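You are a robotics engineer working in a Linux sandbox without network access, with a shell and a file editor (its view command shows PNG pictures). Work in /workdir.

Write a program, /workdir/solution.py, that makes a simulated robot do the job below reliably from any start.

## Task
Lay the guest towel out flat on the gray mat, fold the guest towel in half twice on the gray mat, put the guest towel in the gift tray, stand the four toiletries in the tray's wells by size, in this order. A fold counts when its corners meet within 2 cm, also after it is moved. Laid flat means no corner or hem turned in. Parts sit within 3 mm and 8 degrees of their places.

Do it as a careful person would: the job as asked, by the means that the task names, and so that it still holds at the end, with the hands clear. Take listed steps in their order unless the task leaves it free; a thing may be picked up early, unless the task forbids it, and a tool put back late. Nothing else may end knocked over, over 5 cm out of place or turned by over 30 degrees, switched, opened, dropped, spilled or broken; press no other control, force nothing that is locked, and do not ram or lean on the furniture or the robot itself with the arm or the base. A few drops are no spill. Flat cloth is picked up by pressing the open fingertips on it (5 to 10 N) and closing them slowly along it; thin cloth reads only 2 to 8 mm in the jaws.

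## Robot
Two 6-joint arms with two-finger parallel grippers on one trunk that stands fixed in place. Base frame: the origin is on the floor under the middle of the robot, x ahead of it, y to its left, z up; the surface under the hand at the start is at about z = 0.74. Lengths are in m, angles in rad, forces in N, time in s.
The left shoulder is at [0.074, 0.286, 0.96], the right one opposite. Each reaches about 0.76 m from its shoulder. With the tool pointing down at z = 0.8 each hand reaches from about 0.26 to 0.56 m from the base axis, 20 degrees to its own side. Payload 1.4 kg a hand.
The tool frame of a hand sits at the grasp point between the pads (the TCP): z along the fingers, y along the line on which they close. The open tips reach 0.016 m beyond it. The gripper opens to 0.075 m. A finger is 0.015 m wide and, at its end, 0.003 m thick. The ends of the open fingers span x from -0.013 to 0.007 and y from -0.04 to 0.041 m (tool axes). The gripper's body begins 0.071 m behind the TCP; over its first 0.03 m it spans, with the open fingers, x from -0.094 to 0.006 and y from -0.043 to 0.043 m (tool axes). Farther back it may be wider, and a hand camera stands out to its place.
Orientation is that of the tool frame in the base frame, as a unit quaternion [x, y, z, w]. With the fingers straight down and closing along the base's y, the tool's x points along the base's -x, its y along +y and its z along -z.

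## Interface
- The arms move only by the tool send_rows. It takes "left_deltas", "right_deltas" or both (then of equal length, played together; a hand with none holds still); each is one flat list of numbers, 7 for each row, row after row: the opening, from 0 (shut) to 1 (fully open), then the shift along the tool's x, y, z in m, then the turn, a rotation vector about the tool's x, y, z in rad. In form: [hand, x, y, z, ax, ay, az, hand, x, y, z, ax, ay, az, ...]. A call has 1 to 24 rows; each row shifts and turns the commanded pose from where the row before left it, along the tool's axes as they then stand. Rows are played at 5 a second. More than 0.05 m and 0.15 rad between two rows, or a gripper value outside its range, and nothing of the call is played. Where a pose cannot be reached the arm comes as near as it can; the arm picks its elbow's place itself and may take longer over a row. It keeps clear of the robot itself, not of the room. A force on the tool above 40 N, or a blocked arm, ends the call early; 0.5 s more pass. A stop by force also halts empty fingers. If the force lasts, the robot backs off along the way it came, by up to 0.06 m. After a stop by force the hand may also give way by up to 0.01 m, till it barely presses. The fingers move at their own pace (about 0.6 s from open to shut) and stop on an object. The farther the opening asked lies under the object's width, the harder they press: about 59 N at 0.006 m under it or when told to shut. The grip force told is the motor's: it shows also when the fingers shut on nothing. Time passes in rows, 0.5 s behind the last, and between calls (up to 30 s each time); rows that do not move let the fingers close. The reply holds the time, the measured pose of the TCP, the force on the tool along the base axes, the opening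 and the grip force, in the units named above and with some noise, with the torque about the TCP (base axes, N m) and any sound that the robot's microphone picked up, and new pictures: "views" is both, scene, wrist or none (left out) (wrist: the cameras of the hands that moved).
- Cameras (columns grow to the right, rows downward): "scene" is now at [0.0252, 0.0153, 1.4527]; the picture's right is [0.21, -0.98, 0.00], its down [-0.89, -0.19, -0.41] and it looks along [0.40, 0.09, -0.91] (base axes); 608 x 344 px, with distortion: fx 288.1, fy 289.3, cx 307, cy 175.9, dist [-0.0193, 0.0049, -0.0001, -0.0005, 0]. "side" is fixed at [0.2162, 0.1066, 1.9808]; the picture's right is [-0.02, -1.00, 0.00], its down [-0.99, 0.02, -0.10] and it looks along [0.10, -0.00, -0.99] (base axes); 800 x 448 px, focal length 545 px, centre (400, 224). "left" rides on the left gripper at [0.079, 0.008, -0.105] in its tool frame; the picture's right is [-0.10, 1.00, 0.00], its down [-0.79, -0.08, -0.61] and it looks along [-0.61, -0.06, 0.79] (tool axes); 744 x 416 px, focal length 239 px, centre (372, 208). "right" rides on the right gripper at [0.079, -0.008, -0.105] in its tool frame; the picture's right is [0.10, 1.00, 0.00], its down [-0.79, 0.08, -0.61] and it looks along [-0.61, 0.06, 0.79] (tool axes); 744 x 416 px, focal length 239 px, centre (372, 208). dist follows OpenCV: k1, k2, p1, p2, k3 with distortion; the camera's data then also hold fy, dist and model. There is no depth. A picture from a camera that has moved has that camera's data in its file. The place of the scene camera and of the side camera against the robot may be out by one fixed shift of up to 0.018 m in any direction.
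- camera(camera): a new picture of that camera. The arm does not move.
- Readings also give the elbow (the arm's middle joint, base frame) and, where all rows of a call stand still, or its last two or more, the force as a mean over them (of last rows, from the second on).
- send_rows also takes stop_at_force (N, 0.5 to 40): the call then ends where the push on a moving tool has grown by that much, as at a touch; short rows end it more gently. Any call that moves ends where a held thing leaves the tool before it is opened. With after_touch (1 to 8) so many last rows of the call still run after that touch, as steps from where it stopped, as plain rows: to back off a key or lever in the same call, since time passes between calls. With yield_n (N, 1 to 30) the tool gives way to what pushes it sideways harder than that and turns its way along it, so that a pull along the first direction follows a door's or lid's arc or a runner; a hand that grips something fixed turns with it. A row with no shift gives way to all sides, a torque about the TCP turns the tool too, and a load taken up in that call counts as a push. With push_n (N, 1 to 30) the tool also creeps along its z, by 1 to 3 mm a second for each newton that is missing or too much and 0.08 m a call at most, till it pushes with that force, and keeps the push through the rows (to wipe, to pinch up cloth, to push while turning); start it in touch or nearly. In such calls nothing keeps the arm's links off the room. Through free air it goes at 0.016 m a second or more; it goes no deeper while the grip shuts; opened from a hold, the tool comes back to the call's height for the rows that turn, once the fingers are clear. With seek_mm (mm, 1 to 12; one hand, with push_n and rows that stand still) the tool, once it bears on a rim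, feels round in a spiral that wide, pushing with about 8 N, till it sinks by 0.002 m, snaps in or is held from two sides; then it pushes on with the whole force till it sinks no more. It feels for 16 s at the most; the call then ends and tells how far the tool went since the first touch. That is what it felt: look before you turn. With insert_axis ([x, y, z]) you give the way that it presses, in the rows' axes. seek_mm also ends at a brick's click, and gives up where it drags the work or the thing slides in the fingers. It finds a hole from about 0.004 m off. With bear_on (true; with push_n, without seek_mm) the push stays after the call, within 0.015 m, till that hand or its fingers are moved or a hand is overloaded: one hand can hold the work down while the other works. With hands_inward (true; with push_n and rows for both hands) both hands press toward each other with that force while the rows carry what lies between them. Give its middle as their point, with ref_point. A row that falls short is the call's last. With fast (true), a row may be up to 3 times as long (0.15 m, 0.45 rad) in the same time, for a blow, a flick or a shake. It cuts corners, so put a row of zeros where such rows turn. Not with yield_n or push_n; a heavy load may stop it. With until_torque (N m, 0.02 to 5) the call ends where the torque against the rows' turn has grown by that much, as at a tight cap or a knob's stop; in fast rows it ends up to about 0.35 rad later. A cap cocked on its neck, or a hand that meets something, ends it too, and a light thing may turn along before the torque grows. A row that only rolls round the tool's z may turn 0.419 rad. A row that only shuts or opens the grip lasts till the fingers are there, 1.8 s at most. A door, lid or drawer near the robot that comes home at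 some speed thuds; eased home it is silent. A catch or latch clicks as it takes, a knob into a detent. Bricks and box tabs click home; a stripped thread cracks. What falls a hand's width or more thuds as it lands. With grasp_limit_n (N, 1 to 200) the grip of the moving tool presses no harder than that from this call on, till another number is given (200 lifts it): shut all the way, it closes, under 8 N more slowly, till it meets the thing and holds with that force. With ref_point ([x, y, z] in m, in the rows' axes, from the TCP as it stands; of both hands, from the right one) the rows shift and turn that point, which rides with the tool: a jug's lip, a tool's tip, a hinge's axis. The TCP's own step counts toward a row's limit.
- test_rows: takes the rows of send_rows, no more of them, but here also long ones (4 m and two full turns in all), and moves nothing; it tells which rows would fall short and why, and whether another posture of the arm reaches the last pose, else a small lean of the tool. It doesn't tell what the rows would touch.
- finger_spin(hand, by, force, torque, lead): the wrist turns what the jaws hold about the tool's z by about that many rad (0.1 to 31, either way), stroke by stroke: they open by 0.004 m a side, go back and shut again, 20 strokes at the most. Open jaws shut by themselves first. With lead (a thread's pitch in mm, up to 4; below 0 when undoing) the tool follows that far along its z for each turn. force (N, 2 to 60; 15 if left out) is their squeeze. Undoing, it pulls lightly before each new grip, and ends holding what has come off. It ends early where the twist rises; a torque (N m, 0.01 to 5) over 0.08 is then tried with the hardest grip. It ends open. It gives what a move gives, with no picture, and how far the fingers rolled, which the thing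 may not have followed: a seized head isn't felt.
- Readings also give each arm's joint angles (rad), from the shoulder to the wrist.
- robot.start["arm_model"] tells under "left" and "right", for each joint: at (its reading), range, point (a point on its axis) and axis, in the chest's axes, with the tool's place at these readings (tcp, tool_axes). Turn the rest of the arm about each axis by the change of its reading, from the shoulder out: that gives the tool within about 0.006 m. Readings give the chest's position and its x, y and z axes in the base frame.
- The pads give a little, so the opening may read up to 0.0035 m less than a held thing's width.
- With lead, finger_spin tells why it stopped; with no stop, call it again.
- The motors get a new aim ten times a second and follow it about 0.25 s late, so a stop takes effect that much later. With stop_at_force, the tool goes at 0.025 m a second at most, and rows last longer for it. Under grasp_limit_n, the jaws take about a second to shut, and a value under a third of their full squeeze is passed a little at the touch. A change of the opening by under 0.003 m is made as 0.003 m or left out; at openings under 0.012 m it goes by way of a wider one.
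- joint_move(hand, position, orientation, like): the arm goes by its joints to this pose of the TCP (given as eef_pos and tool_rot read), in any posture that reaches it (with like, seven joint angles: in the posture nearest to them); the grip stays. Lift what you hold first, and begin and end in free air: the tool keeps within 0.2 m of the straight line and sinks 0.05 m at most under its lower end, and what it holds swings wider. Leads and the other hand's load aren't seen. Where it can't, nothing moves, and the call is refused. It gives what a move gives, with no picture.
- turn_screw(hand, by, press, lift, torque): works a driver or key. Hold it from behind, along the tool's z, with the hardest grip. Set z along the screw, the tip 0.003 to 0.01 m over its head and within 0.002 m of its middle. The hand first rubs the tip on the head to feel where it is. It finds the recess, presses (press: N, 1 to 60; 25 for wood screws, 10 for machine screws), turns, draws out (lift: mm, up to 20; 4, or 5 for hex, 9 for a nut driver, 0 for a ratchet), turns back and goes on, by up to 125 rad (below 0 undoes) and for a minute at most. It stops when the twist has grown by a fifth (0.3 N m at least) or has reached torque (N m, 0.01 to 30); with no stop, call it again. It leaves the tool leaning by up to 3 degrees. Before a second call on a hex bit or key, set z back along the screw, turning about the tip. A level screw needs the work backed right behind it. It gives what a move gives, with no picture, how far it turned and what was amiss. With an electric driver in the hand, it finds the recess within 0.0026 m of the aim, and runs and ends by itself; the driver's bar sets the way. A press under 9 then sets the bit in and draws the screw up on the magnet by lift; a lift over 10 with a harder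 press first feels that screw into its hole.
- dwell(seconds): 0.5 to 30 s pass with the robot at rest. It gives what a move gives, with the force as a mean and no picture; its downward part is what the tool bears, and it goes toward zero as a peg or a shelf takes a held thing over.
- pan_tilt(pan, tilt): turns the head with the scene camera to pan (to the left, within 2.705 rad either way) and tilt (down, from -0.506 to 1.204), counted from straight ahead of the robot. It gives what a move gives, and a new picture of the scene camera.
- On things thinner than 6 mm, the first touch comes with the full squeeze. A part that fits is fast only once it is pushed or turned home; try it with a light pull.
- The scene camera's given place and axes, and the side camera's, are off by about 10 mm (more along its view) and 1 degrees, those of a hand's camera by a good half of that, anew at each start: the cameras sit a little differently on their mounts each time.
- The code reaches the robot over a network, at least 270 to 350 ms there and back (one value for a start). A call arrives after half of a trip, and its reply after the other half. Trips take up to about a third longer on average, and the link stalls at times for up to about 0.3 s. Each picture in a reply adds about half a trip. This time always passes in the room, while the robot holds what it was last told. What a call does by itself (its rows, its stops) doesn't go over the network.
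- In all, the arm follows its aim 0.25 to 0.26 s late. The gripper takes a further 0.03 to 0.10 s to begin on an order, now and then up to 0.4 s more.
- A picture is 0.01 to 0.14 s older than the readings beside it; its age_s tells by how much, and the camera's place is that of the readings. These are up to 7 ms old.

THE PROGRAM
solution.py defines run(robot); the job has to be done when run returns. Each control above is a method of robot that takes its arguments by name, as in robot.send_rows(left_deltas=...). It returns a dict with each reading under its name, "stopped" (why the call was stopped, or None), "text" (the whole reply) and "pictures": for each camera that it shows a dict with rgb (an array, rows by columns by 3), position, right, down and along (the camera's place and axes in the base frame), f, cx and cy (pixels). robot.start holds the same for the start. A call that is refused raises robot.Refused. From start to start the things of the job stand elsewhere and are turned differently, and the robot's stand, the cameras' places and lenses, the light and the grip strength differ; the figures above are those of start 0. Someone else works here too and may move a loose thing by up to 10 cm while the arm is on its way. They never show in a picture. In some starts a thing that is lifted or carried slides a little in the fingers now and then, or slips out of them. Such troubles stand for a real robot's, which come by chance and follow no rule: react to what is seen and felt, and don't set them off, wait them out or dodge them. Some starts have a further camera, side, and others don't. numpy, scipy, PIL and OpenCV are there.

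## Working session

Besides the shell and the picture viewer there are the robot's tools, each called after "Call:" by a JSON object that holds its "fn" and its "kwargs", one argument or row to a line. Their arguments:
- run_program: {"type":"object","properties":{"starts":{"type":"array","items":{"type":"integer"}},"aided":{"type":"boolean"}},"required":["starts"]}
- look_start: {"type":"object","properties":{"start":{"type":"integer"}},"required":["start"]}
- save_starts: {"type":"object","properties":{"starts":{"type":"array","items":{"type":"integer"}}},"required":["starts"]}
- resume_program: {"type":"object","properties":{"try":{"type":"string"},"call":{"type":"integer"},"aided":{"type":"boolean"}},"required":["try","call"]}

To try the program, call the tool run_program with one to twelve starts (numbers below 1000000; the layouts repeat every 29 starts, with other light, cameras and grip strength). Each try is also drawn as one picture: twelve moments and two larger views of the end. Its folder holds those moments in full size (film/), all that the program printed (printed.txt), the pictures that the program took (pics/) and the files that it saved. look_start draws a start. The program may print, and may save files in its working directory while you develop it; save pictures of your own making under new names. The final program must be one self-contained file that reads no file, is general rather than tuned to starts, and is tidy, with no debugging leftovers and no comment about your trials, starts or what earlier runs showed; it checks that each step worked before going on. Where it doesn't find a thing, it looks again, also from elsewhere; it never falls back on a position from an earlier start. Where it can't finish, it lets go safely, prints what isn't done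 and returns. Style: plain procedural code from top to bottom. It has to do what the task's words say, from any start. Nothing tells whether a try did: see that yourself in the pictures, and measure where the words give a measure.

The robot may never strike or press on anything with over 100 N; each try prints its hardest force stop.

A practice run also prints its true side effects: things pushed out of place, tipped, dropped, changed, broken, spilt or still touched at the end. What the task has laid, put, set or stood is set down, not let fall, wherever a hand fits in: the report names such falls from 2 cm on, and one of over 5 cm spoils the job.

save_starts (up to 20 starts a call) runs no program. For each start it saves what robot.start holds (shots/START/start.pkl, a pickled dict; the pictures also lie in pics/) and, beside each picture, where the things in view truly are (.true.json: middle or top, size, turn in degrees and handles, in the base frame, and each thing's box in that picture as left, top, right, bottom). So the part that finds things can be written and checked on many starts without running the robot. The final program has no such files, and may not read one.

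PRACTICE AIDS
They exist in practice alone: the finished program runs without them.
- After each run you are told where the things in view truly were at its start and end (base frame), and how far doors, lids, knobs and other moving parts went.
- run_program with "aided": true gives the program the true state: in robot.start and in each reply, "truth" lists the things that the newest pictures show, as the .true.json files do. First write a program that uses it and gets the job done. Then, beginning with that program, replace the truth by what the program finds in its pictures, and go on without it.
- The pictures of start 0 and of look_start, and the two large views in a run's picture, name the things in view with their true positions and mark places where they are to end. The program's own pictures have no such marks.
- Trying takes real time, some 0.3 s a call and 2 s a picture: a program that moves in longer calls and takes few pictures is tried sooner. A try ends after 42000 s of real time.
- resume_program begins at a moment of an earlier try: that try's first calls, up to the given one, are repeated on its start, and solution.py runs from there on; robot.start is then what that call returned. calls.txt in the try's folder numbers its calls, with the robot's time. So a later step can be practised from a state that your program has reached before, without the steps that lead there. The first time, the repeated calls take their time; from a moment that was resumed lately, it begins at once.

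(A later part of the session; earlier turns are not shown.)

```bash
cd /workdir && cat src/g_towel.py src/f_hand.py | head -370
```

```text
# ---------------------------------------------------------------- seeing the towel

LONG, SHORT, CLOTH_TOP = 0.376, 0.258, 0.745


def cloth(view):
    glare = (view["rgb"][..., 2] > 245) * (view["yellow"] < -0.04)
    return ramp(np.maximum(-view["yellow"], 2.6 * view["red"] * glare), 0.12, 0.22) * (view["red"] > -0.05) * ~view["hidden"]


def outline(view, centre, size, cell, z=CLOTH_TOP):
    """The rim of the largest patch of cloth around a place, anticlockwise, and which of its points are really seen."""
    grid = plan_grid(cell, centre - size, centre + size)
    pixels = project(view, at(grid, z))
    mask = grown(grown(sample(cloth(view), pixels) > 0.5, 1), -1)
    rims = cv2.findContours(mask.astype(np.uint8), cv2.RETR_EXTERNAL, cv2.CHAIN_APPROX_NONE)[0]
    rim = max(rims, key=cv2.contourArea)[:, 0, ::-1] if rims else []
    if len(rim) * cell < 0.08:
        return None, None
    blind = sample(view["hidden"], pixels, 1.0) > 0
    blind[[0, -1]] = blind[:, [0, -1]] = True
    points, shown = grid[rim[:, 0], rim[:, 1]], ~grown(blind, 3)[rim[:, 0], rim[:, 1]]
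    run = np.append(0, np.cumsum(length(np.roll(points, -1, 0) - points)))
    even = np.searchsorted(run, np.arange(0, run[-1], 0.002)) % len(points)
    points, shown = points[even], shown[even]
    return (points, shown) if area(points) > 0 else (points[::-1], shown[::-1])


def area(rim):
    return 0.5 * (left_of(rim) * np.roll(rim, -1, 0)).sum()


def within(rim, points):
    """How far these places lie inside the rim."""
    return np.array([cv2.pointPolygonTest(rim.astype(np.float32), point, True) for point in points.astype(np.float32).tolist()])


def bends(rim, span):
    """Which way an anticlockwise rim runs on and back from each of its points, and the angle within."""
    onward, back = unit(np.roll(rim, -span, 0) - rim), unit(np.roll(rim, span, 0) - rim)
    return onward, back, np.arctan2((left_of(onward) * back).sum(1), (onward * back).sum(1)) % (2 * np.pi)


def tips(rim, shown):
    """The rim's pointed places: where, their angle, and which way the rim runs on from them and back."""
    span = min(16, len(rim) // 5)
    angle = bends(rim, span)[2]
    sharpest = (angle == ndimage.minimum_filter1d(angle, span, mode="wrap")) & (angle < 2.3) & shown
    found = []
    for k in np.nonzero(sharpest)[0]:
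        around = np.roll(rim, span + 2 - k, 0)[:2 * span + 5]
        on, back = unit(around[-3:].mean(0) - around[span + 5:span + 8].mean(0)), unit(around[:3].mean(0) - around[span - 3:span].mean(0))
        nose = around[span - 3:span + 8]
        found.append(dict(at=nose[np.argmin(nose @ (on + back))], angle=angle[k], index=k, on=on, back=back))
    return found


def towel_outline(thick=0.004):
    """The rim of the towel, which lies so thick, and which of its points are really seen; looks from elsewhere if it has to."""
    for view in other_views():
        rim, shown = outline(view, state["mat"][:2], 0.6, 0.002, MAT_TOP + thick)
        if rim is not None:
            state["view"], floor = view, ground(rim.mean(0))
            return (rim, shown) if floor == MAT_TOP else outline(view, state["mat"][:2], 0.6, 0.002, floor + thick)
    raise LookupError("the towel is not to be seen")


def drift(view, rim, spot, size, z=CLOTH_TOP):
    """How far a hand camera sees the cloth around a spot shifted from this rim; None where they don't match."""
    near, shown = outline(view, spot, size + 0.03, 0.0015, z)
    near = [] if near is None else near[shown & (length(near - spot) < size)]
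    if len(near) < 15:
        return None
    tree, shift = cKDTree(np.vstack([rim, (rim + np.roll(rim, 1, 0)) / 2])), np.zeros(2)
    for cell, blur in ((0.003, 0.005), (0.0005, 0.003)):
        shifts = shift + plan_grid(cell, [-6 * cell] * 2, [6.5 * cell] * 2).reshape(-1, 2)
        match = np.exp(-0.5 * (tree.query(near - shifts[:, None])[0] / blur) ** 2).mean(1)
        shift = shifts[np.argmax(match - (length(shifts) / 0.05) ** 2)]
    return shift if match.max() > 0.35 else None


def bow(rim, a, b):
    """How far the rim strays from the straight line between two of its points."""
    first, last = (np.argmin(length(rim - p)) for p in (a, b))
    between = np.roll(rim, -first, 0)[:(last - first) % len(rim) + 1]
    return np.abs((between - a) @ left_of(unit(b - a))).max()


def line_strength(view, rim, a, b):
    """How clearly a picture shows an edge on the cloth that runs about from one place to another."""
    line, across = np.linspace(0.9 * a + 0.1 * b, 0.2 * a + 0.8 * b, 60), left_of(unit(b - a))
    line = line[within(rim, line) > 0.012]
    if len(line) < 12:
        return 0.0
    offsets = np.linspace(*plan_grid(0.002, (-0.02, -0.02), (0.021, 0.021)).reshape(-1, 2).T, len(line)).T[..., None]
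    one, middle, other = (sample(view["light"], project(view, at(line + across * (offsets + d), CLOTH_TOP))) for d in (-0.004, 0, 0.004))
    return max(np.abs(np.median(one - other, 1)).max(), np.median(one + other - 2 * middle, 1).max())


def corners_of(rim):
    """Where the sides of a four-sided rim meet: near left, near right, far right, far left."""
    angle = wrap(np.radians(cv2.minAreaRect(rim.astype(np.float32))[2]), np.pi / 2)
    corners = []
    for k in np.argmax(rim @ ray(angle + np.pi * np.array([0.75, 1.25, 1.75, 0.25])).T, 0):
        around = np.roll(rim, -k, 0)
        sides = [cv2.fitLine(part.astype(np.float32), cv2.DIST_L2, 0, 1e-4, 1e-4)[:, 0] for part in (around[7:35], around[-34:-6])]
        normals = np.array([left_of(side[:2]) for side in sides])
        square = abs(np.linalg.det(normals)) > 0.7
        corners.append(np.linalg.solve(normals, [n @ side[2:] for n, side in zip(normals, sides)]) if square else rim[k])
    return np.array(corners, float)


def unevenness(rim, shown, size):
    """How far the rim is from a rectangle of this size (ahead, sideways); 1 is the limit."""
    corners = corners_of(rim)
    after = np.roll(corners, -1, 0)
    sides = length(after - corners) - np.tile(size[::-1] - 0.007, 2)
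    diagonals = length(corners[:2] - corners[2:]) - length(size - 0.007)
    cut = cKDTree(rim).query(corners)[0]
    bows = [bow(rim, a, b) for a, b in zip(corners, after)]
    return np.array([np.abs(sides).max() / 0.015, np.abs(diagonals).max() / 0.018, cut.max() / 0.0088, max(bows) / 0.016, 2.0 * (~shown).any()])


def corner_near(view, guess, ahead, outward, z):
    """Where a hand camera sees the corner that points ahead and outward, near a guess; None if it doesn't."""
    rim, shown = outline(view, guess, 0.09, 0.0015, z)
    if rim is None or not shown.any():
        return None
    a, b = ((rim[shown] - guess) @ np.column_stack([ahead, outward])).T
    tip = np.argmax(a + 0.6 * b)
    hem = a[(np.abs(b - b[tip] + 0.025) < 0.017) & (np.abs(a - a[tip]) < 0.012)]
    side = b[(np.abs(a - a[tip] + 0.017) < 0.01) & (np.abs(b - b[tip]) < 0.01)]
    return guess + ahead * np.median(hem) + outward * np.median(side) if min(len(hem), len(side)) > 3 else None


def edge_near(view, guess, ahead, outward, z):
    """Like corner_near, for a corner that is hidden: by the hem that runs up to it."""
    rim, shown = outline(view, guess - outward * 0.04, 0.09, 0.0015, z)
    a, b = ((rim[shown] - guess) @ np.column_stack([ahead, outward])).T if rim is not None else np.zeros((2, 0))
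    on = (np.abs(a) < 0.035) & (np.abs(b + 0.047) < 0.035)
    if on.sum() < 12:
        return None
    a, b = a[on], b[on]
    slope = ((a - a.mean()) * (b - b.mean())).sum() / (((b - b.mean()) ** 2).sum() + 0.002)
    return guess + ahead * np.median(a - slope * b)


def packet_pose(rim, expected):
    """The middle and heading of a four-sided rim, the heading nearest to an expected one, and half its length and width."""
    angle = expected + wrap(np.radians(cv2.minAreaRect(rim.astype(np.float32))[2]) - expected, np.pi / 2)
    low, high = np.percentile(in_frame(rim, np.array([0.0, 0.0, angle])), [2, 98], axis=0)
    return np.append(from_frame((low + high) / 2, np.array([0.0, 0.0, angle])), angle), (high - low) / 2


def steps_along(light):
    """How sharply a picture changes from row to row, along the straight piece that shows it best."""
    v, u = np.meshgrid(np.arange(-14, 15), np.arange(-14, 15))
    found = []
    for slope in np.linspace(-0.6, 0.6, 11):
        across, along = u * np.cos(slope) + v * np.sin(slope), v * np.cos(slope) - u * np.sin(slope)
        odd = across * np.exp(-0.5 * (across / 1.2) ** 2 - 0.5 * (along / 6) ** 2)
        found.append(np.abs(cv2.filter2D(light, -1, (2 * odd / np.abs(odd).sum()).astype(np.float32))))
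    return np.max(found, 0)


def corner_stack(view, guess, axes, z):
    """The top layer's corner and those that stick out from under it, along two outward axes, and how smooth the top is.

    None if the picture doesn't show them."""
    cell = 0.00075
    grid = plan_grid(cell, (-0.085, -0.085), (0.04, 0.04))
    pixels = project(view, at(guess + grid @ axes, z))
    on, blind = grown(grown(sample(cloth(view), pixels) > 0.5, 2), -2), sample(view["hidden"], pixels, 1.0) > 0
    if blind[length(grid + 0.008) < 0.02].any() or on.mean() < 0.15:
        return None
    light = sample(view["light"], pixels)
    steps = steps_along(light), steps_along(light.T.copy()).T
    strength = np.maximum(*steps)
    limit = max(0.012, 3 * np.percentile(strength[on], 25))
    labels = ndimage.label(grown(on & (strength < limit), -1))[0]
    top = labels == 1 + np.bincount(labels[(grid < -0.025).all(-1)], minlength=2)[1:].argmax()
    i, j = np.unravel_index(np.argmax(np.where(top, grid.sum(-1), -1)), top.shape)
    runs = steps[0][i:, max(j - 4, 0):j + 1].mean(1), steps[1][max(i - 4, 0):i + 1, j:].mean(0)
    corner = grid[i, j] + cell * np.array([np.argmax((run > limit) & (run >= np.roll(run, -1))) for run in runs])
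    inner = (np.abs(grid - corner + 0.028) < 0.02).all(-1) & ~grown(blind, 8)
    rim = max(cv2.findContours(grown(grown(on, -1), 1).astype(np.uint8), cv2.RETR_EXTERNAL, cv2.CHAIN_APPROX_NONE)[0], key=len)
    rim = grid[rim[:, 0, 1], rim[:, 0, 0]]
    rim = rim if area(rim) > 0 else rim[::-1]
    onward, back, angle = bends(rim, 7)
    sharp = (angle == ndimage.minimum_filter1d(angle, 7, mode="wrap")) & (angle < 2.15) & ((onward + back).max(1) < 0.2)
    outer = np.vstack([rim[sharp & (rim > -0.045).all(1)], rim[np.argmax(rim.sum(1))]])
    return np.vstack([corner + [0.0012, 0.0], outer - 0.001]), top[inner].sum() / max(inner.sum(), 300)


def peek_at_stack(corner, axes, z):
    """Look down on stacked corners with a hand's camera; returns what corner_stack tells, or None."""
    middle, options = corner - 0.01 * axes.sum(0), []
    for hand in [h for h in HANDS if length(middle - arm_base(h)) < 0.68]:
        for extra, eye in ((0.0, (0.02, 0.02, 0.16)), (0.5, (0.02, 0.02, 0.19)), (0.6, (-0.01, 0.03, 0.17)), (0.6, (0.03, -0.01, 0.17))):
            goal, cost = peek_pose(hand, at(middle + eye[:2] @ axes, z + eye[2]), at(middle, z))
            options.append((cost + extra + 2 * length(middle - arm_base(hand)) + 0.3 * (hand == "right"), hand, goal))
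    for cost, hand, goal in sorted(options, key=lambda option: option[0])[:4]:
        park([other for other in HANDS if other != hand])
        if cost < 12 and travel({hand: goal}, JAW, "wrist"):
            found = corner_stack(seen(hand), corner, axes, z)
            dev_stack(found, corner, axes, cost)
            if found:
                return found
    return None


# ---------------------------------------------------------------- room for the hands

PLATE_EDGE, PLATE_TOP, PLATE_HALF = 0.16, 0.875, 0.45
SAFE, ROLL = 0.875, 1.95
EASES = np.stack(np.meshgrid([0, 0.12, -0.12, 0.25, -0.25, 0.45, -0.45, 0.7, -0.7], np.arange(-18, 19) * 0.08,
                             np.arange(-18, 19) * 0.08), -1).reshape(-1, 3)


def grip_axes(angles):
    """Tool axes from yaw, cant (the fingers lean along their closing line) and tilt (they lean toward the yaw)."""
    return Rotation.from_euler("ZXY", np.asarray(angles, float) * [1, 1, -1] + [0, 0, np.pi]).as_matrix()


def grip_angles(R):
    yaw, cant, rest = Rotation.from_matrix(R).as_euler("ZXY")
    return np.array([yaw, cant, wrap(np.pi - rest)])


def box_points(low, high, count):
    grid = np.stack(np.meshgrid(*[np.linspace(a, b, n) for a, b, n in zip(low, high, count)], indexing="ij"), -1)
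    return grid[((grid == low) | (grid == high)).any(-1)]


def hand_points(hand, jaw):
    """Points on the fingers, the gripper's body, the camera and the wrist, in the tool frame."""
    along = np.linspace(0.15, 1, 6)[:, None, None]
    base = box_points([-0.06, 0, -0.06], [0.013, 0.026, -0.06], (4, 2, 1))
    tip = np.column_stack([np.interp(base[:, 0], [-0.06, 0.013], [-0.007, 0.007]), base[:, 1] / 8, np.full(len(base), TIP)])
    finger = np.vstack([(tip + along * (base - tip)).reshape(-1, 3), [-0.09, 0.028, -0.06]]) + [0, jaw / 2, 0]
    camera = box_points([-0.012, -0.012, -0.018], [0.018, 0.012, 0.012], (2, 2, 2)) @ turn([0, 0.66, 0])
    camera = np.vstack([camera, np.outer([0.3, 0.6], [-0.09, 0, 0.02])]) + [0.088, 0.009 * SIDE[hand], -0.116]
    ring = at(ray(np.arange(8) * np.pi / 4) * 0.04, 0.0) + WRIST * [1, 1, 0]
    return np.vstack([finger, finger * [1, -1, 1], box_points([-0.097, -0.046, -0.105], [0.009, 0.046, -0.069], (5, 5, 2)),
                      camera, ring - UP * 0.13, ring - UP * 0.17, ring - UP * 0.21])


def clearance(points, without=()):
    """How far points are from the table, the robot's plate and all that stands on the table."""
    x, z = points[..., 0], points[..., 2]
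    gap = np.minimum(z - MAT_TOP, np.maximum(x - PLATE_EDGE, np.maximum(z - PLATE_TOP, np.abs(points[..., 1]) - PLATE_HALF)))
    for name, (pose, half, rounding, top) in state["solids"].items():
        low = z < top + 0.02
        if name not in without and low.any():
            beside = box_distance(in_frame(points[low], pose), half) - rounding - state["berth"] * (rounding > 0)
            gap[low] = np.minimum(gap[low], np.maximum(beside, z[low] - top))
    return gap


def shortfall(hand, tips, axes, jaw=0.0, without=()):
    """By how much fingertip poses miss the arm's reach or the room that the hand needs; zero where they don't."""
    places = tips - axes[..., 2] * TIP
    lack = np.maximum(1 - reach_margin(hand, places, axes) / 0.09, 0)
    tried = np.argsort(lack, kind="stable")[:np.clip((lack == 0).sum(), 12, 300)]
    points = hand_points(hand, jaw)
    room = clearance(places[tried, None] + points @ axes[tried].transpose(0, 2, 1), without)
    lack += 20
    lack[tried] += np.maximum(np.minimum(0.007, (TIP - points[:, 2]) * 0.1) - room, 0).max(-1) / 0.003 - 20
    return np.where(lack < 1e-9, 0.0, lack)


def cheapest(options, cost, lack_of):
    """The cheapest option that lacks nothing, and its cost; failing that, the nearest one, at a cost above 10."""
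    best = None, np.inf
    for part in filter(len, np.split(np.argsort(cost), [1, 40, 300, 1200, 4000])):
        lack = lack_of(options[part])
        price = np.where(lack > 0, 10 + lack + 0.1 * cost[part], cost[part])
        if price.min() < best[1]:
            best = options[part[price.argmin()]], price.min()
        if best[1] < 10:
            break
    return best


def eased(hand, tip, wish, jaw=0.0, without=()):
    """The angles nearest to the wished ones that reach and room allow at a fingertip place, and their cost."""
    yaw = bearing(hand, tip) + np.clip(wrap(wish[0] - bearing(hand, tip)), -ROLL, ROLL)
    options = np.array([yaw, wish[1], wish[2]]) + EASES
    cost = length(EASES * [1.2, 0.45, 1]) + 5 * (np.abs(options[:, 1]) > 1.45)
    return cheapest(options, cost, lambda angles: shortfall(hand, tip, grip_axes(angles), jaw, without))


def tip_step(tip, R, jaw=None, rows=1):
    return step(np.asarray(tip) - R[:, 2] * TIP, R, jaw, rows)


def air_step(hand, tip, wish, jaw=None, rows=1):
    angles = eased(hand, tip, wish, state["jaw"][hand] if jaw is None else jaw)[0]
    return tip_step(tip, grip_axes(angles), jaw, rows)


def aimed_tip(hand):
    p, R = state["aim"][hand]
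    return p + R[:, 2] * TIP


def unwound(hand, tip, angles):
    """The angles with the yaw as the wrist has to turn to it."""
    return np.array([bearing(hand, tip) + wrap(angles[0] - bearing(hand, tip)), angles[1], angles[2]])


def aimed_angles(hand):
    return unwound(hand, aimed_tip(hand), grip_angles(state["aim"][hand][1]))


def sweep(hand, start, end, count):
    """Evenly spaced places from one to another that keep round the arm's own base."""
    run = np.linspace(0, 1, count + 1)
    turned, out = (a + (b - a) * run for a, b in zip(*[(bearing(hand, p), length(p[:2] - arm_base(hand))) for p in (start, end)]))
    return at(arm_base(hand) + ray(turned) * out[:, None], start[2] + (end[2] - start[2]) * run)


def way(hand, tip, wish, jaw=None):
    """A path over everything on the table to a fingertip place."""
    start, first, last = aimed_tip(hand), aimed_angles(hand), unwound(hand, tip, wish)
    near = length(tip[:2] - start[:2]) < 0.04 and abs(last[0] - first[0]) < 0.3
    places = sweep(hand, *(at(p, max(p[2], 0 if near else SAFE)) for p in (start, tip)), 4)
    path = [air_step(hand, place, first + (last - first) * k / 4, jaw if k == 4 else None) for k, place in enumerate(places)]
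    return path + [air_step(hand, tip, wish, jaw)]


def travel(goals, jaw=None, views=None):
    """Take hands to their goals (fingertip place and wished angles) by way of a safe height."""
    rest = [step(rows=3 if views else 1)]
    there = move({h: way(h, np.asarray(tip, float), wish, jaw) + rest for h, (tip, wish) in goals.items()}, 0.09, views)
    for hand in goals:
        (p, R), (sent_p, sent_R) = reading(hand), state["sent"][hand]
        if length(p - sent_p) > 0.014 or length(turn_vector(R @ sent_R.T)) > 0.05:
            state["sent"][hand], state["aim"][hand] = (p, R), measured(hand)
    return there


def park(hands):
    """Take hands out of the way and of the head's view: together, and where that fails, one after the other."""
    for group in [hands] + [[hand] for hand in hands] * 2:
        away = [h for h in group if length(state["aim"][h][0] - PARK[h][0]) > 0.03]
        if away:
            travel({h: (PARK[h][0] - UP * TIP, grip_angles(PARK[h][1])) for h in away}, JAW)


def peek_pose(hand, eye, target):
    """The fingertip place and angles with which a hand's camera shows a target from a place, and their cost."""
    eye = at(eye, max(eye[2], (PLATE_TOP + 0.05) * (eye[0] < PLATE_EDGE + 0.06)))
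    angles = np.stack(np.meshgrid(bearing(hand, eye) + np.linspace(-1.9, 1.9, 27), np.linspace(-0.9, 0.9, 7),
                                  np.linspace(-0.6, 1.0, 17)), -1).reshape(-1, 3)
    axes = grip_axes(angles)
    sight = (target - eye) @ axes
    tips = eye - axes @ [0.079, 0.008 * SIDE[hand], -0.105 - TIP]
    ahead, aside = np.arctan2(-sight[:, 0], sight[:, 2]), np.abs(sight[:, 1] / length(sight))
    cost = 8 * np.maximum(np.abs(ahead - 0.5) - 0.28, 0) + 2 * aside ** 2 + 8 * ramp(ahead, 0.3, 0.45) * np.maximum(aside - 0.08, 0)
    cost += np.abs(angles - aimed_angles(hand) * [1, 0, 0]) @ [0.1, 0.5, 0.2]
    cost += 20 * (tips[:, 2] - np.abs(axes[:, 2, 1]) * JAW / 2 < target[2] + 0.028)
    best, price = cheapest(np.arange(len(cost)), cost, lambda k: shortfall(hand, tips[k], axes[k], JAW))
    return (tips[best], angles[best]), price
```

```bash
cd /workdir && cat tmp/cs.py && python tmp/cs.py 035 036 038 2>&1 | cut -c1-220 | tail -70
```

```text
import sys,numpy as np; sys.path.insert(0,'tools')
from chain import cycles
np.set_printoptions(precision=2,suppress=True,linewidth=200)
for run in sys.argv[1:]:
    try: C=cycles(run)
    except Exception as e: print(run,'err',e); continue
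    by={}
    for c in C:
        st=c['st']
        if 'tray' not in st: continue
        pre=[st[k] for k in('fold2','stroke','slide','again') if k in st]; pre=max(pre,key=lambda s:s['t'] if s['t']<st['tray']['t'] else -1)
        d=st['tray']['o']-pre['o']; by.setdefault(c.get('carry'),[]).append([*d.T.ravel(),st['tray']['z'].max(),c.get('hang',0)])
    for k,v in by.items():
        v=np.array(v); print(run,k,len(v),'med',np.median(v,0),'sd',v.std(0)[:6])
        if k!='l1' or len(sys.argv)<4:
            for r in v: print('          ',r)
    F=np.array([[*c['R'],*c['L'],*c['st']['fold2']['o'][2],*c['st']['fold2']['o'][1]] for c in C if 'fold2' in c['st']])
    if len(F): print(run,'R,L,T,3',len(F),np.median(F,0),1.48*np.median(abs(F-np.median(F,0)),0))
035 l1 13 med [ 1.    0.6   1.2   0.11  0.16  1.1   1.9  16.2 ] sd [0.67 0.8  0.96 0.48 0.33 0.46]
035 R,L,T,3 17 [-0.15  0.2  -0.93  0.22 -1.07 -0.29  0.17  0.03] [0.37 0.59 0.44 0.33 0.56 0.79 0.47 0.78]
036 l1 6 med [ 0.7   0.56  1.05  0.24  0.21  0.77  1.95 15.45] sd [0.18 0.49 0.74 0.28 0.35 0.42]
036 l-1 2 med [ 1.17  0.98  1.22  0.41  0.63  1.3   2.8  15.5 ] sd [0.04 0.08 0.39 0.46 0.57 0.81]
           [ 1.13  0.9   0.83  0.87  1.2   2.11  3.6  13.4 ]
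           [ 1.21  1.07  1.61 -0.05  0.06  0.49  2.   17.6 ]
036 R,L,T,3 23 [-0.45 -0.35 -1.   -0.39 -1.16 -0.    0.11 -0.42] [0.37 0.73 0.41 0.69 0.39 0.74 0.37 0.71]
038 l-1 8 med [ 1.08  1.49  2.28  0.12  0.1   0.62  3.6  19.2 ] sd [1.01 1.08 1.2  0.41 0.29 0.35]
           [ 0.43  0.34  0.45  0.26  0.3   0.88  2.9  19.  ]
           [ 0.9   0.49  1.18  0.06  0.12  0.79  2.4  19.8 ]
           [ 0.77  1.5   2.31  0.27  0.49  0.83  3.8  16.3 ]
           [ 1.26  1.48  2.32 -0.04  0.08  0.28  4.2  20.2 ]
           [ 3.63  3.55  4.54 -0.43 -0.26 -0.15  3.7  20.1 ]
           [ 2.28  2.52  3.54  0.18  0.07  0.25  3.5  18.4 ]
           [ 0.7   0.56  1.88  0.58  0.75  0.82  2.9  19.4 ]
           [ 2.03  2.39  2.24 -0.79  0.03  0.46  4.7  18.9 ]
038 l1 7 med [ 1.13  0.92  1.5   0.05  0.33  0.9   1.8  16.2 ] sd [0.44 0.44 0.6  0.34 0.4  0.57]
038 R,L,T,3 32 [-0.48 -0.16 -1.18  0.15 -1.14 -0.92  0.12 -0.74] [0.22 0.77 0.25 0.48 0.51 0.79 0.45 0.62]
```

```bash
cd /workdir && grep -n "^def " src/h_cloth.py | head -80 && sed -n '/^def way_out/,/^def [a-z_]*(.*):$/p' src/h_cloth.py | head -5
```

```text
9:def clamp(edge_at, inward, side, depth=DEPTH, layers=1, play=0.3, floor=MAT_TOP):
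16:def landing(edge_at, inward, side, depth=DEPTH, layers=1, floor=MAT_TOP, play=0.3):
21:def nip(outer, inward, side, jaw, floor):
26:def clamp_pose(grip, jaw, yaw, tilt, lean):
35:def clamp_step(grip, jaw, shift, rows=1):
40:def fit_turn(hand, grip):
57:def holding(hand, least=0.0008):
61:def press(hand, force, rows, highest):
73:def lift_off(hand):
77:def slide(spot, shift, spin=0.0):
99:def take(grips, rim, squeeze=200):
158:def carry(tracks, speed=0.035, views=None):
171:def hover(grip, back, height, cant):
177:def laying(grip, hang, drag):
184:def steady_tilt(hand, grip, track_of):
194:def poise(grips, height=0.012):
201:def set_down(grips, height=0.012, brush=0.0):
219:def way_out(end, slope):
224:def slip_out(hand, end, drop, slope, widen):
236:def open_hands(hands):
242:def let_go():
256:def room_around(points):
261:def stays_up(rim, shifts):
266:def work_place():
283:def depths(rim, cell=0.015):
290:def fetch(rim):
308:def corner_clamp(tip, onward, side, inset=INSET, depth=DEPTH):
315:def free_corner(rim, shown, place, pull, chance):
329:def anchor_for(middle):
341:def swing(grip, middle, low):
368:def hem_pairs(rim, shown, corner):
396:def diagonals(rim, shown, corner):
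404:def upper_hem(rim, shown):
419:def awaited_hem(rim, shown, ends):
425:def lean_apart(grips):
432:def hem_grips(rim, a, b, near, inset, tucked):
447:def could_grip(hand, grip, shift):
452:def shift_for(rim, grips):
467:def pull_for(rim, grips):
481:def long_hem(rim, pairs, far_doubt, inset, tucked, may_push):
506:def take_anew(hand, grips):
519:def take_both(grips, rim):
533:def spread(held):
571:def lay_flat(lies):
def way_out(end, slope):
    """How far fingers that rise at a slope have to go back till the edge that they held has slid off."""
    return (end["depth"] + 0.028) / np.hypot(1, slope)
```

```bash
cd /workdir && sed -n 1,290p src/h_cloth.py
```

```text
# ---------------------------------------------------------------- gripping cloth

DEPTH, INSET, LAYER = 0.026, 0.02, 0.0036
DICE = np.random.default_rng(0)
TURNS = np.stack(np.meshgrid(np.linspace(-1, 1, 9), np.arange(-18, 19) * 0.05, [0, 0.2, 0.45]), -1).reshape(-1, 3)


def clamp(edge_at, inward, side, depth=DEPTH, layers=1, play=0.3, floor=MAT_TOP):
    """A grip on an edge: one fingertip pins the cloth, on this side of the yaw, and the other scoops the edge up."""
    rise = LAYER * layers
    return dict(spot=edge_at + inward * depth, inward=inward, side=side, depth=depth, layers=layers, rise=rise, floor=floor,
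                yaw=heading(inward) - side * np.pi / 2, tilt=0.0, play=play, kind="clamp", jaw=min(depth + 0.01 + 0.6 * rise, JAW))


def landing(edge_at, inward, side, depth=DEPTH, layers=1, floor=MAT_TOP, play=0.3):
    """A grip as it sets its edge down: only the pinning fingertip touches."""
    return {**clamp(edge_at, inward, side, depth, layers, play, floor), "kind": "landing"}


def nip(outer, inward, side, jaw, floor):
    """A grip on all four layers from above: both fingertips draw them up into a ridge."""
    return {**clamp(outer, inward, side, jaw / 2, 4, 0.1, floor), "kind": "nip", "jaw": jaw}


def clamp_pose(grip, jaw, yaw, tilt, lean):
    """The fingertips' middle and the hand's angles when a grip has closed to this opening."""
    jaw = jaw * (grip["kind"] != "nip")
    cant = {"clamp": np.arcsin(grip["rise"] / max(jaw, 0.008 + 1.1 * grip["rise"])), "landing": -0.12, "nip": 0.0}[grip["kind"]] - lean
    place = grip["spot"] - grip["side"] * left_of(ray(yaw)) * jaw * np.cos(cant)[..., None] / 2
    height = grip["floor"] + grip["rise"] - jaw * np.sin(cant) / 2 + 0.005 * np.abs(np.sin(tilt))
    return at(place, height), np.stack([yaw, grip["side"] * cant, tilt], -1)


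def clamp_step(grip, jaw, shift, rows=1):
    tip, angles = clamp_pose(grip, max(jaw, 0.004 + grip["rise"]), *grip["turn"])
    return tip_step(tip + shift, grip_axes(angles), jaw, rows)


def fit_turn(hand, grip):
    """Choose the yaw, tilt and lean that reach and room allow for a grip; returns their cost."""
    def lack_of(turns):
        lack = 0.0
        for jaw in (grip["jaw"], 0.004 + grip["rise"]):
            tip, angles = clamp_pose(grip, jaw, *turns.T)
            axes = grip_axes(angles)
            pressed = tip - axes[..., 2] * TIP - UP * 0.006
            lack = lack + shortfall(hand, tip, axes, jaw) + np.maximum(0.5 - reach_margin(hand, pressed, axes) / 0.09, 0)
        return lack
    allowed = ((TURNS[:, 2] == 0) | (grip["kind"] == "landing")) & (np.abs(TURNS[:, 1]) < (0.31 if grip["layers"] > 2 else 1))
    changes = TURNS[allowed] * [grip["play"], 1, 1] - [0, grip["tilt"], 0]
    options = changes + [grip["yaw"], grip["tilt"], 0]
    grip["turn"], cost = cheapest(options, length(changes * [2, 1, 0.8]), lack_of)
    return cost


def holding(hand, least=0.0008):
    return state["jaw"][hand] == 0 and grip_width(hand) > least


def press(hand, force, rows, highest):
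    """Let the fingertips sink till they bear on what is under them, which is hardly higher than this."""
    down = {"insert_axis": (-state["aim"][hand][1][2]).tolist()} if abs(aimed_angles(hand)[2]) > 0.15 else {}
    for _ in range(3):
        move({hand: [step(rows=rows)]}, push_n=force, **down)
        if fingertip(hand)[2] < highest:
            break
    for _ in range(4):
        if state["reply"][hand + "_ft_force"][2] < 5:
            move({hand: [step(state["aim"][hand][0] - UP * 0.003), step(rows=2)]})


def lift_off(hand):
    move({hand: [step(state["aim"][hand][0] + UP * 0.02, rows=2), air_step(hand, aimed_tip(hand) + UP * 0.07, aimed_angles(hand), rows=2)]})


def slide(spot, shift, spin=0.0):
    """Press on the cloth with the open fingertips and push it along, turning it about them; returns whether they got there."""
    options, level = [], ground(spot) + 0.004
    for hand in HANDS:
        wish = np.array([(bearing(hand, spot) + bearing(hand, spot + shift) - spin) / 2, 0.0, 0.0])
        angles, cost = eased(hand, at(spot, level), wish, JAW)
        last, more = eased(hand, at(spot + shift, level), angles + [spin, 0, 0], JAW)
        options.append((cost + more + 3 * (abs(angles[1]) + abs(last[1])) + length(spot - arm_base(hand)), hand, angles, last))
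    cost, hand, angles, last = min(options, key=lambda option: option[0])
    log("slide", hand, round(cost, 2), spot, shift, spin, angles, last)
    park([other for other in HANDS if other != hand])
    if cost > 16 or not travel({hand: (at(spot, level + 0.055), angles)}, JAW):
        return False
    move({hand: [tip_step(at(spot, level + 0.03), grip_axes(angles), rows=3)]})
    press(hand, 6.5, 12, level + 0.018)
    log("pressed", fingertip(hand)[2] - level)
    legs = [tip_step(aimed_tip(hand) + at(shift, 0.0) * part, grip_axes(angles + (last - angles) * part)) for part in (0.5, 1.0)]
    there = move({hand: legs + [step(rows=2)]}, 0.012, push_n=6.5)
    lift_off(hand)
    return there


def take(grips, rim, squeeze=200):
    """Grip the cloth where it lies as the rim tells, scooping deeper with each try; returns whether the hands hold it."""
    park([h for h in HANDS if h not in grips and not holding(h)])
    for least in (0.0022, 0.0016, 0.0012):
        if max(fit_turn(h, grip) for h, grip in grips.items()) > 14:
            return False
        poses = {h: clamp_pose(grip, grip["jaw"], *grip["turn"]) for h, grip in grips.items()}
        if not travel({h: (tip + UP * 0.06, angles) for h, (tip, angles) in poses.items()}, JAW, "wrist"):
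            return False
        shifts, over, closing = {}, {}, {}
        for hand, grip in grips.items():
            stack = grip["floor"] + grip["rise"] - ground(grip["spot"])
            shifts[hand] = drift(seen(hand), rim, grip["spot"], 0.06 + 4 * stack, grip["floor"] + grip["rise"])
            log("drift", hand, shifts[hand], grip["turn"], grip["spot"])
            if shifts[hand] is None or fit_turn(hand, {**grip, "spot": grip["spot"] + shifts[hand]}) > 16:
                return False
            over[hand] = clamp_step(grip, grip["jaw"], at(shifts[hand], 0.007 + 0.65 * stack), 3)
        if not move({h: [leg] for h, leg in over.items()}):
            return False
        settle({h: leg[:2] for h, leg in over.items()}, 0.002, 2)
        for hand, grip in grips.items():
            level = grip["floor"] + grip["rise"]
            press(hand, 6.5, 8 + int((level - ground(grip["spot"])) / 0.004), level + 0.02)
            tip, angles = poses[hand]
            log("down", hand, fingertip(hand) - tip - at(shifts[hand], 0.0), grip_angles(measured(hand)[1]), state["reply"][hand + "_ft_force"])
            out = tip[:2] - arm_base(hand)
            ease = 0.001 - 0.002 * ramp(length(out), 0.22, 0.32) + 0.0015 * (state["reply"][hand + "_ft_force"][2] > 18)
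            sunk = aimed_tip(hand) - tip + at(-0.008 * ray(angles[0]) * np.sin(angles[2]), ease)
            give = UP * 0.0025 * (grip["layers"] > 2 and length(out) < 0.38) * np.sin(angles[0] - heading(out)) ** 2
            closing[hand] = [clamp_step(grip, jaw, sunk + give * ramp(-jaw, -0.05, -0.024))
                             for jaw in np.arange(grip["jaw"], 0.0085 + grip["rise"], -0.004)]
            closing[hand] += [clamp_step(grip, 0.0, sunk + give + UP * 0.0003 * k) for k in range(4)]
        if grip["kind"] == "nip":
            move({hand: [step(jaw=0.026, rows=8)]}, push_n=8.0, grasp_limit_n=200)
            move({hand: [step(jaw=0.0, rows=3), step(rows=3)]}, views=DEV_VIEWS, grasp_limit_n=squeeze)
        else:
            for part, limit in ((slice(-4), 200), (slice(-4, None), squeeze)):
                move({h: legs[part] for h, legs in closing.items()}, grasp_limit_n=limit)
                if grip["layers"] > 2 and "force" in (state["reply"]["stopped"] or ""):
                    if grip_width(hand) < 0.034:
                        break
                    lift_off(hand)
                    return False
        for hand, grip in grips.items():
            if state["jaw"][hand] > 0 or state["reply"][hand + "_finger_force"] < min(25, 0.6 * squeeze):
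                move({hand: [step(jaw=0.0), step(rows=2)]}, grasp_limit_n=squeeze)
                log("squeeze", state["reply"][hand + "_finger_force"])
            log("closed", hand, fingertip(hand) - clamp_pose(grip, 0.004 + grip["rise"], *grip["turn"])[0] - at(shifts[hand], 0.0), grip_width(hand), state["reply"][hand + "_ft_force"])
            if holding(hand, least):
                grip["spot"] = grip["spot"] + shifts[hand]
            else:
                move({hand: [step(jaw=grip["jaw"], rows=4)]})
                grip["rise"] += 0.0018
        grips = {h: grip for h, grip in grips.items() if not holding(h)}
        if not grips:
            return True
    return False


def carry(tracks, speed=0.035, views=None):
    """Lead gripping hands along their tracks (fingertip place and wished angles); returns whether they still hold."""
    paths, before = {h: [] for h in tracks}, {h: (aimed_tip(h), aimed_angles(h)) for h in tracks}
    for stops in zip(*tracks.values()):
        after = {h: (tip, unwound(h, tip, wish)) for h, (tip, wish) in zip(tracks, stops)}
        count = 1 + int(max(length(after[h][0] - before[h][0]) for h in tracks) / (2.01 * speed + 0.02))
        for hand in tracks:
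            paths[hand] += [air_step(hand, *(a + (b - a) * k / count for a, b in zip(before[hand], after[hand])))
                            for k in range(1, count + 1)]
        before = after
    return move(paths, speed, views) and all(holding(h) for h in tracks)


def hover(grip, back, height, cant):
    """A track's stop over a grip's place, so far toward the cloth's body, with the fingers leaning that way."""
    yaw, tilt, lean = grip["turn"]
    return at(grip["spot"] + grip["inward"] * back, grip["floor"] + height), (yaw, grip["side"] * (cant - 1.5 * lean), tilt)


def laying(grip, hang, drag):
    """The track that brushes hanging cloth down, so that it lies flat behind its edge when that has come to a grip's place."""
    stops = [(hang + drag + 0.01, hang + 0.04, 0.15), (hang + drag - 0.025, hang, 0.25),
             (hang + drag - 0.08, hang - 0.045, 0.3), (0.025, 0.028 + grip["rise"], 0.3)]
    return [hover(grip, *stop) for stop in stops]


def steady_tilt(hand, grip, track_of):
    """Give a grip the tilt that also serves the track that goes with it; returns what the two cost."""
    fit_turn(hand, grip)
    grip["tilt"] = grip["turn"][1]
    for tip, (yaw, cant, _) in track_of(grip):
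        grip["tilt"] = eased(hand, tip, (yaw, cant, grip["tilt"]), 0.008)[0][2]
    cost = fit_turn(hand, grip)
    return cost + 0.5 * abs(grip["turn"][1]) + max(eased(hand, tip, wish, 0.008)[1] for tip, wish in track_of(grip))


def poise(grips, height=0.012):
    """Bring the held edges to rest so high over their places, in the posture in which they are set down."""
    over = {h: clamp_step(grip, 0.0, UP * height, 2) for h, grip in grips.items()}
    move({h: [leg] for h, leg in over.items()})
    settle({h: leg[:2] for h, leg in over.items()})


def set_down(grips, height=0.012, brush=0.0):
    """From their poise: pin the held edges, let them unroll, brush over them so far, and lift the hands off."""
    paths = {}
    for hand, grip in grips.items():
        (aim_p, aim_R), (p, R, _, _) = state["aim"][hand], clamp_step(grip, 0.0, UP * height)
        log("set", hand, measured(hand)[0] - p, grip["spot"], grip["turn"])
        off, twist = aim_p - p + UP * (0.001 * max(state["reply"][hand + "_ft_force"][2] - 18, 0) - 0.002), aim_R @ R.T
        legs = [clamp_step(grip, 0.0, off, 4)]
        legs += [clamp_step(grip, jaw, off) for jaw in np.linspace(0.008 + grip["rise"], grip["jaw"], 8)]
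        legs += [clamp_step(grip, grip["jaw"], off + UP * z, 2) for z in (0.0, 0.024)]
        tip, angles = clamp_pose(grip, grip["jaw"], *grip["turn"])
        tip = tip + off - at(grip["inward"] * brush, 0.0)
        paths[hand] = [step(p, twist @ R, jaw, rows) for p, R, jaw, rows in legs]
        paths[hand] += [air_step(hand, tip + UP * z, angles, grip["jaw"], rows)
                        for z, rows in ((0.024, 1 + int(brush / 0.01)), (0.04, 2), (0.07, 2))]
    move(paths)


def way_out(end, slope):
    """How far fingers that rise at a slope have to go back till the edge that they held has slid off."""
    return (end["depth"] + 0.028) / np.hypot(1, slope)


def slip_out(hand, end, drop, slope, widen):
    """Lower the slanted fingers so far, raise the upper one, and draw them out from under the edge that they hold."""
    p, R = state["aim"][hand]
    log("slip", fingertip(hand) - at(end["spot"], end["floor"]), grip_angles(measured(hand)[1]), grip_width(hand))
    jaw = max(grip_width(hand) + widen, 0.028)
    loose = p - UP * drop + R[:, 1] * np.sign(R[2, 1]) * (jaw - grip_width(hand)) / 2
    move({hand: [step(p - UP * drop, rows=3), step(loose, jaw=jaw, rows=3), step(rows=2)]}, views=DEV_VIEWS)
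    tw("opened")
    p = loose + at(-end["inward"], slope) * way_out(end, slope)
    move({hand: [step(p, rows=9), air_step(hand, p + R[:, 2] * TIP + UP * 0.05, aimed_angles(hand) * [1, 0.5, 1], jaw + 0.02, 3)]})


def open_hands(hands):
    for hand in hands:
        if min(state["jaw"][hand], grip_width(hand)) < 0.033:
            move({hand: [air_step(hand, aimed_tip(hand) + UP * z, aimed_angles(hand), 0.045, 4) for z in (0.007, 0.06)]})


def let_go():
    """Trail whatever cloth the hands hold down onto the mat, and open them."""
    held = [h for h in HANDS if holding(h) and aimed_tip(h)[2] > 0.82]
    open_hands([h for h in HANDS if h not in held])
    if held:
        park([h for h in HANDS if h not in held])
        first = {"left": 0.15 if len(held) > 1 else -0.03, "right": -0.15 if len(held) > 1 else -0.08}
        carry({h: [(at(from_frame(stop, state["place"]), z), aimed_angles(h) * [1, 0, 0])
                   for stop, z in (([0.14, first[h]], 0.95), ([0.02, SIDE[h] * 0.15], 0.77))] for h in held})
        open_hands(held)


# ---------------------------------------------------------------- laying the towel flat

def room_around(points):
    """How far these places on the mat are from all that stands on it."""
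    return np.min([box_distance(in_frame(points, pose), half) - rounding for pose, half, rounding, _ in state["solids"].values()], 0)


def stays_up(rim, shifts):
    """Whether the towel's middle keeps clear of the mat's near edge, where the table ends, if all of it is shifted so far."""
    return in_frame(rim.mean(0) + shifts, state["mat"])[..., 0] > 0.05 - MAT[0]


def work_place():
    """Where the flat towel lies best for both hands: the middle of its near hem, and the heading across it."""
    mat, options = state["mat"], []
    near, edges = max(0.014 - MAT[0], 0.255 - mat[0]), box_points([0, -LONG / 2, 0], [SHORT, LONG / 2, 0], (9, 9, 1))[:, :2]
    places = np.array([np.append(from_frame([near, v], mat), mat[2]) for v in np.arange(-0.15, MAT[1] - LONG / 2 - 0.02, 0.01)])
    rooms = np.array([room_around(from_frame(edges, place)).min() for place in places])
    for k in np.nonzero(rooms >= min(0.025, rooms.max()))[0][:8]:
        place = places[k]
        grip = clamp(from_frame([0.0, INSET - LONG / 2], place), ray(place[2]), -1)
        far = turned_over(grip, from_frame([SHORT / 2 + 0.022, -LONG / 2], place), -left_of(ray(mat[2])), INSET + 0.01, DEPTH)
        cost = fit_turn("right", grip) + fit_turn("right", far)
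        cost += fit_turn("left", clamp(from_frame([0.09, -LONG / 2], place), left_of(ray(mat[2])), 1, 0.035, 2, 0.15))
        options.append(cost - 8 * min(rooms[k], 0.045) + 2 * place[1])
    log("place", np.round(options, 2))
    return places[rooms >= min(0.025, rooms.max())][np.argmin(options)]


def depths(rim, cell=0.015):
    """Places on the cloth, and how far within its rim they lie."""
    spots = plan_grid(cell, rim.min(0), rim.max(0)).reshape(-1, 2)
    depth = within(rim, spots)
    return spots[depth > 0], depth[depth > 0]


def fetch(rim):
```

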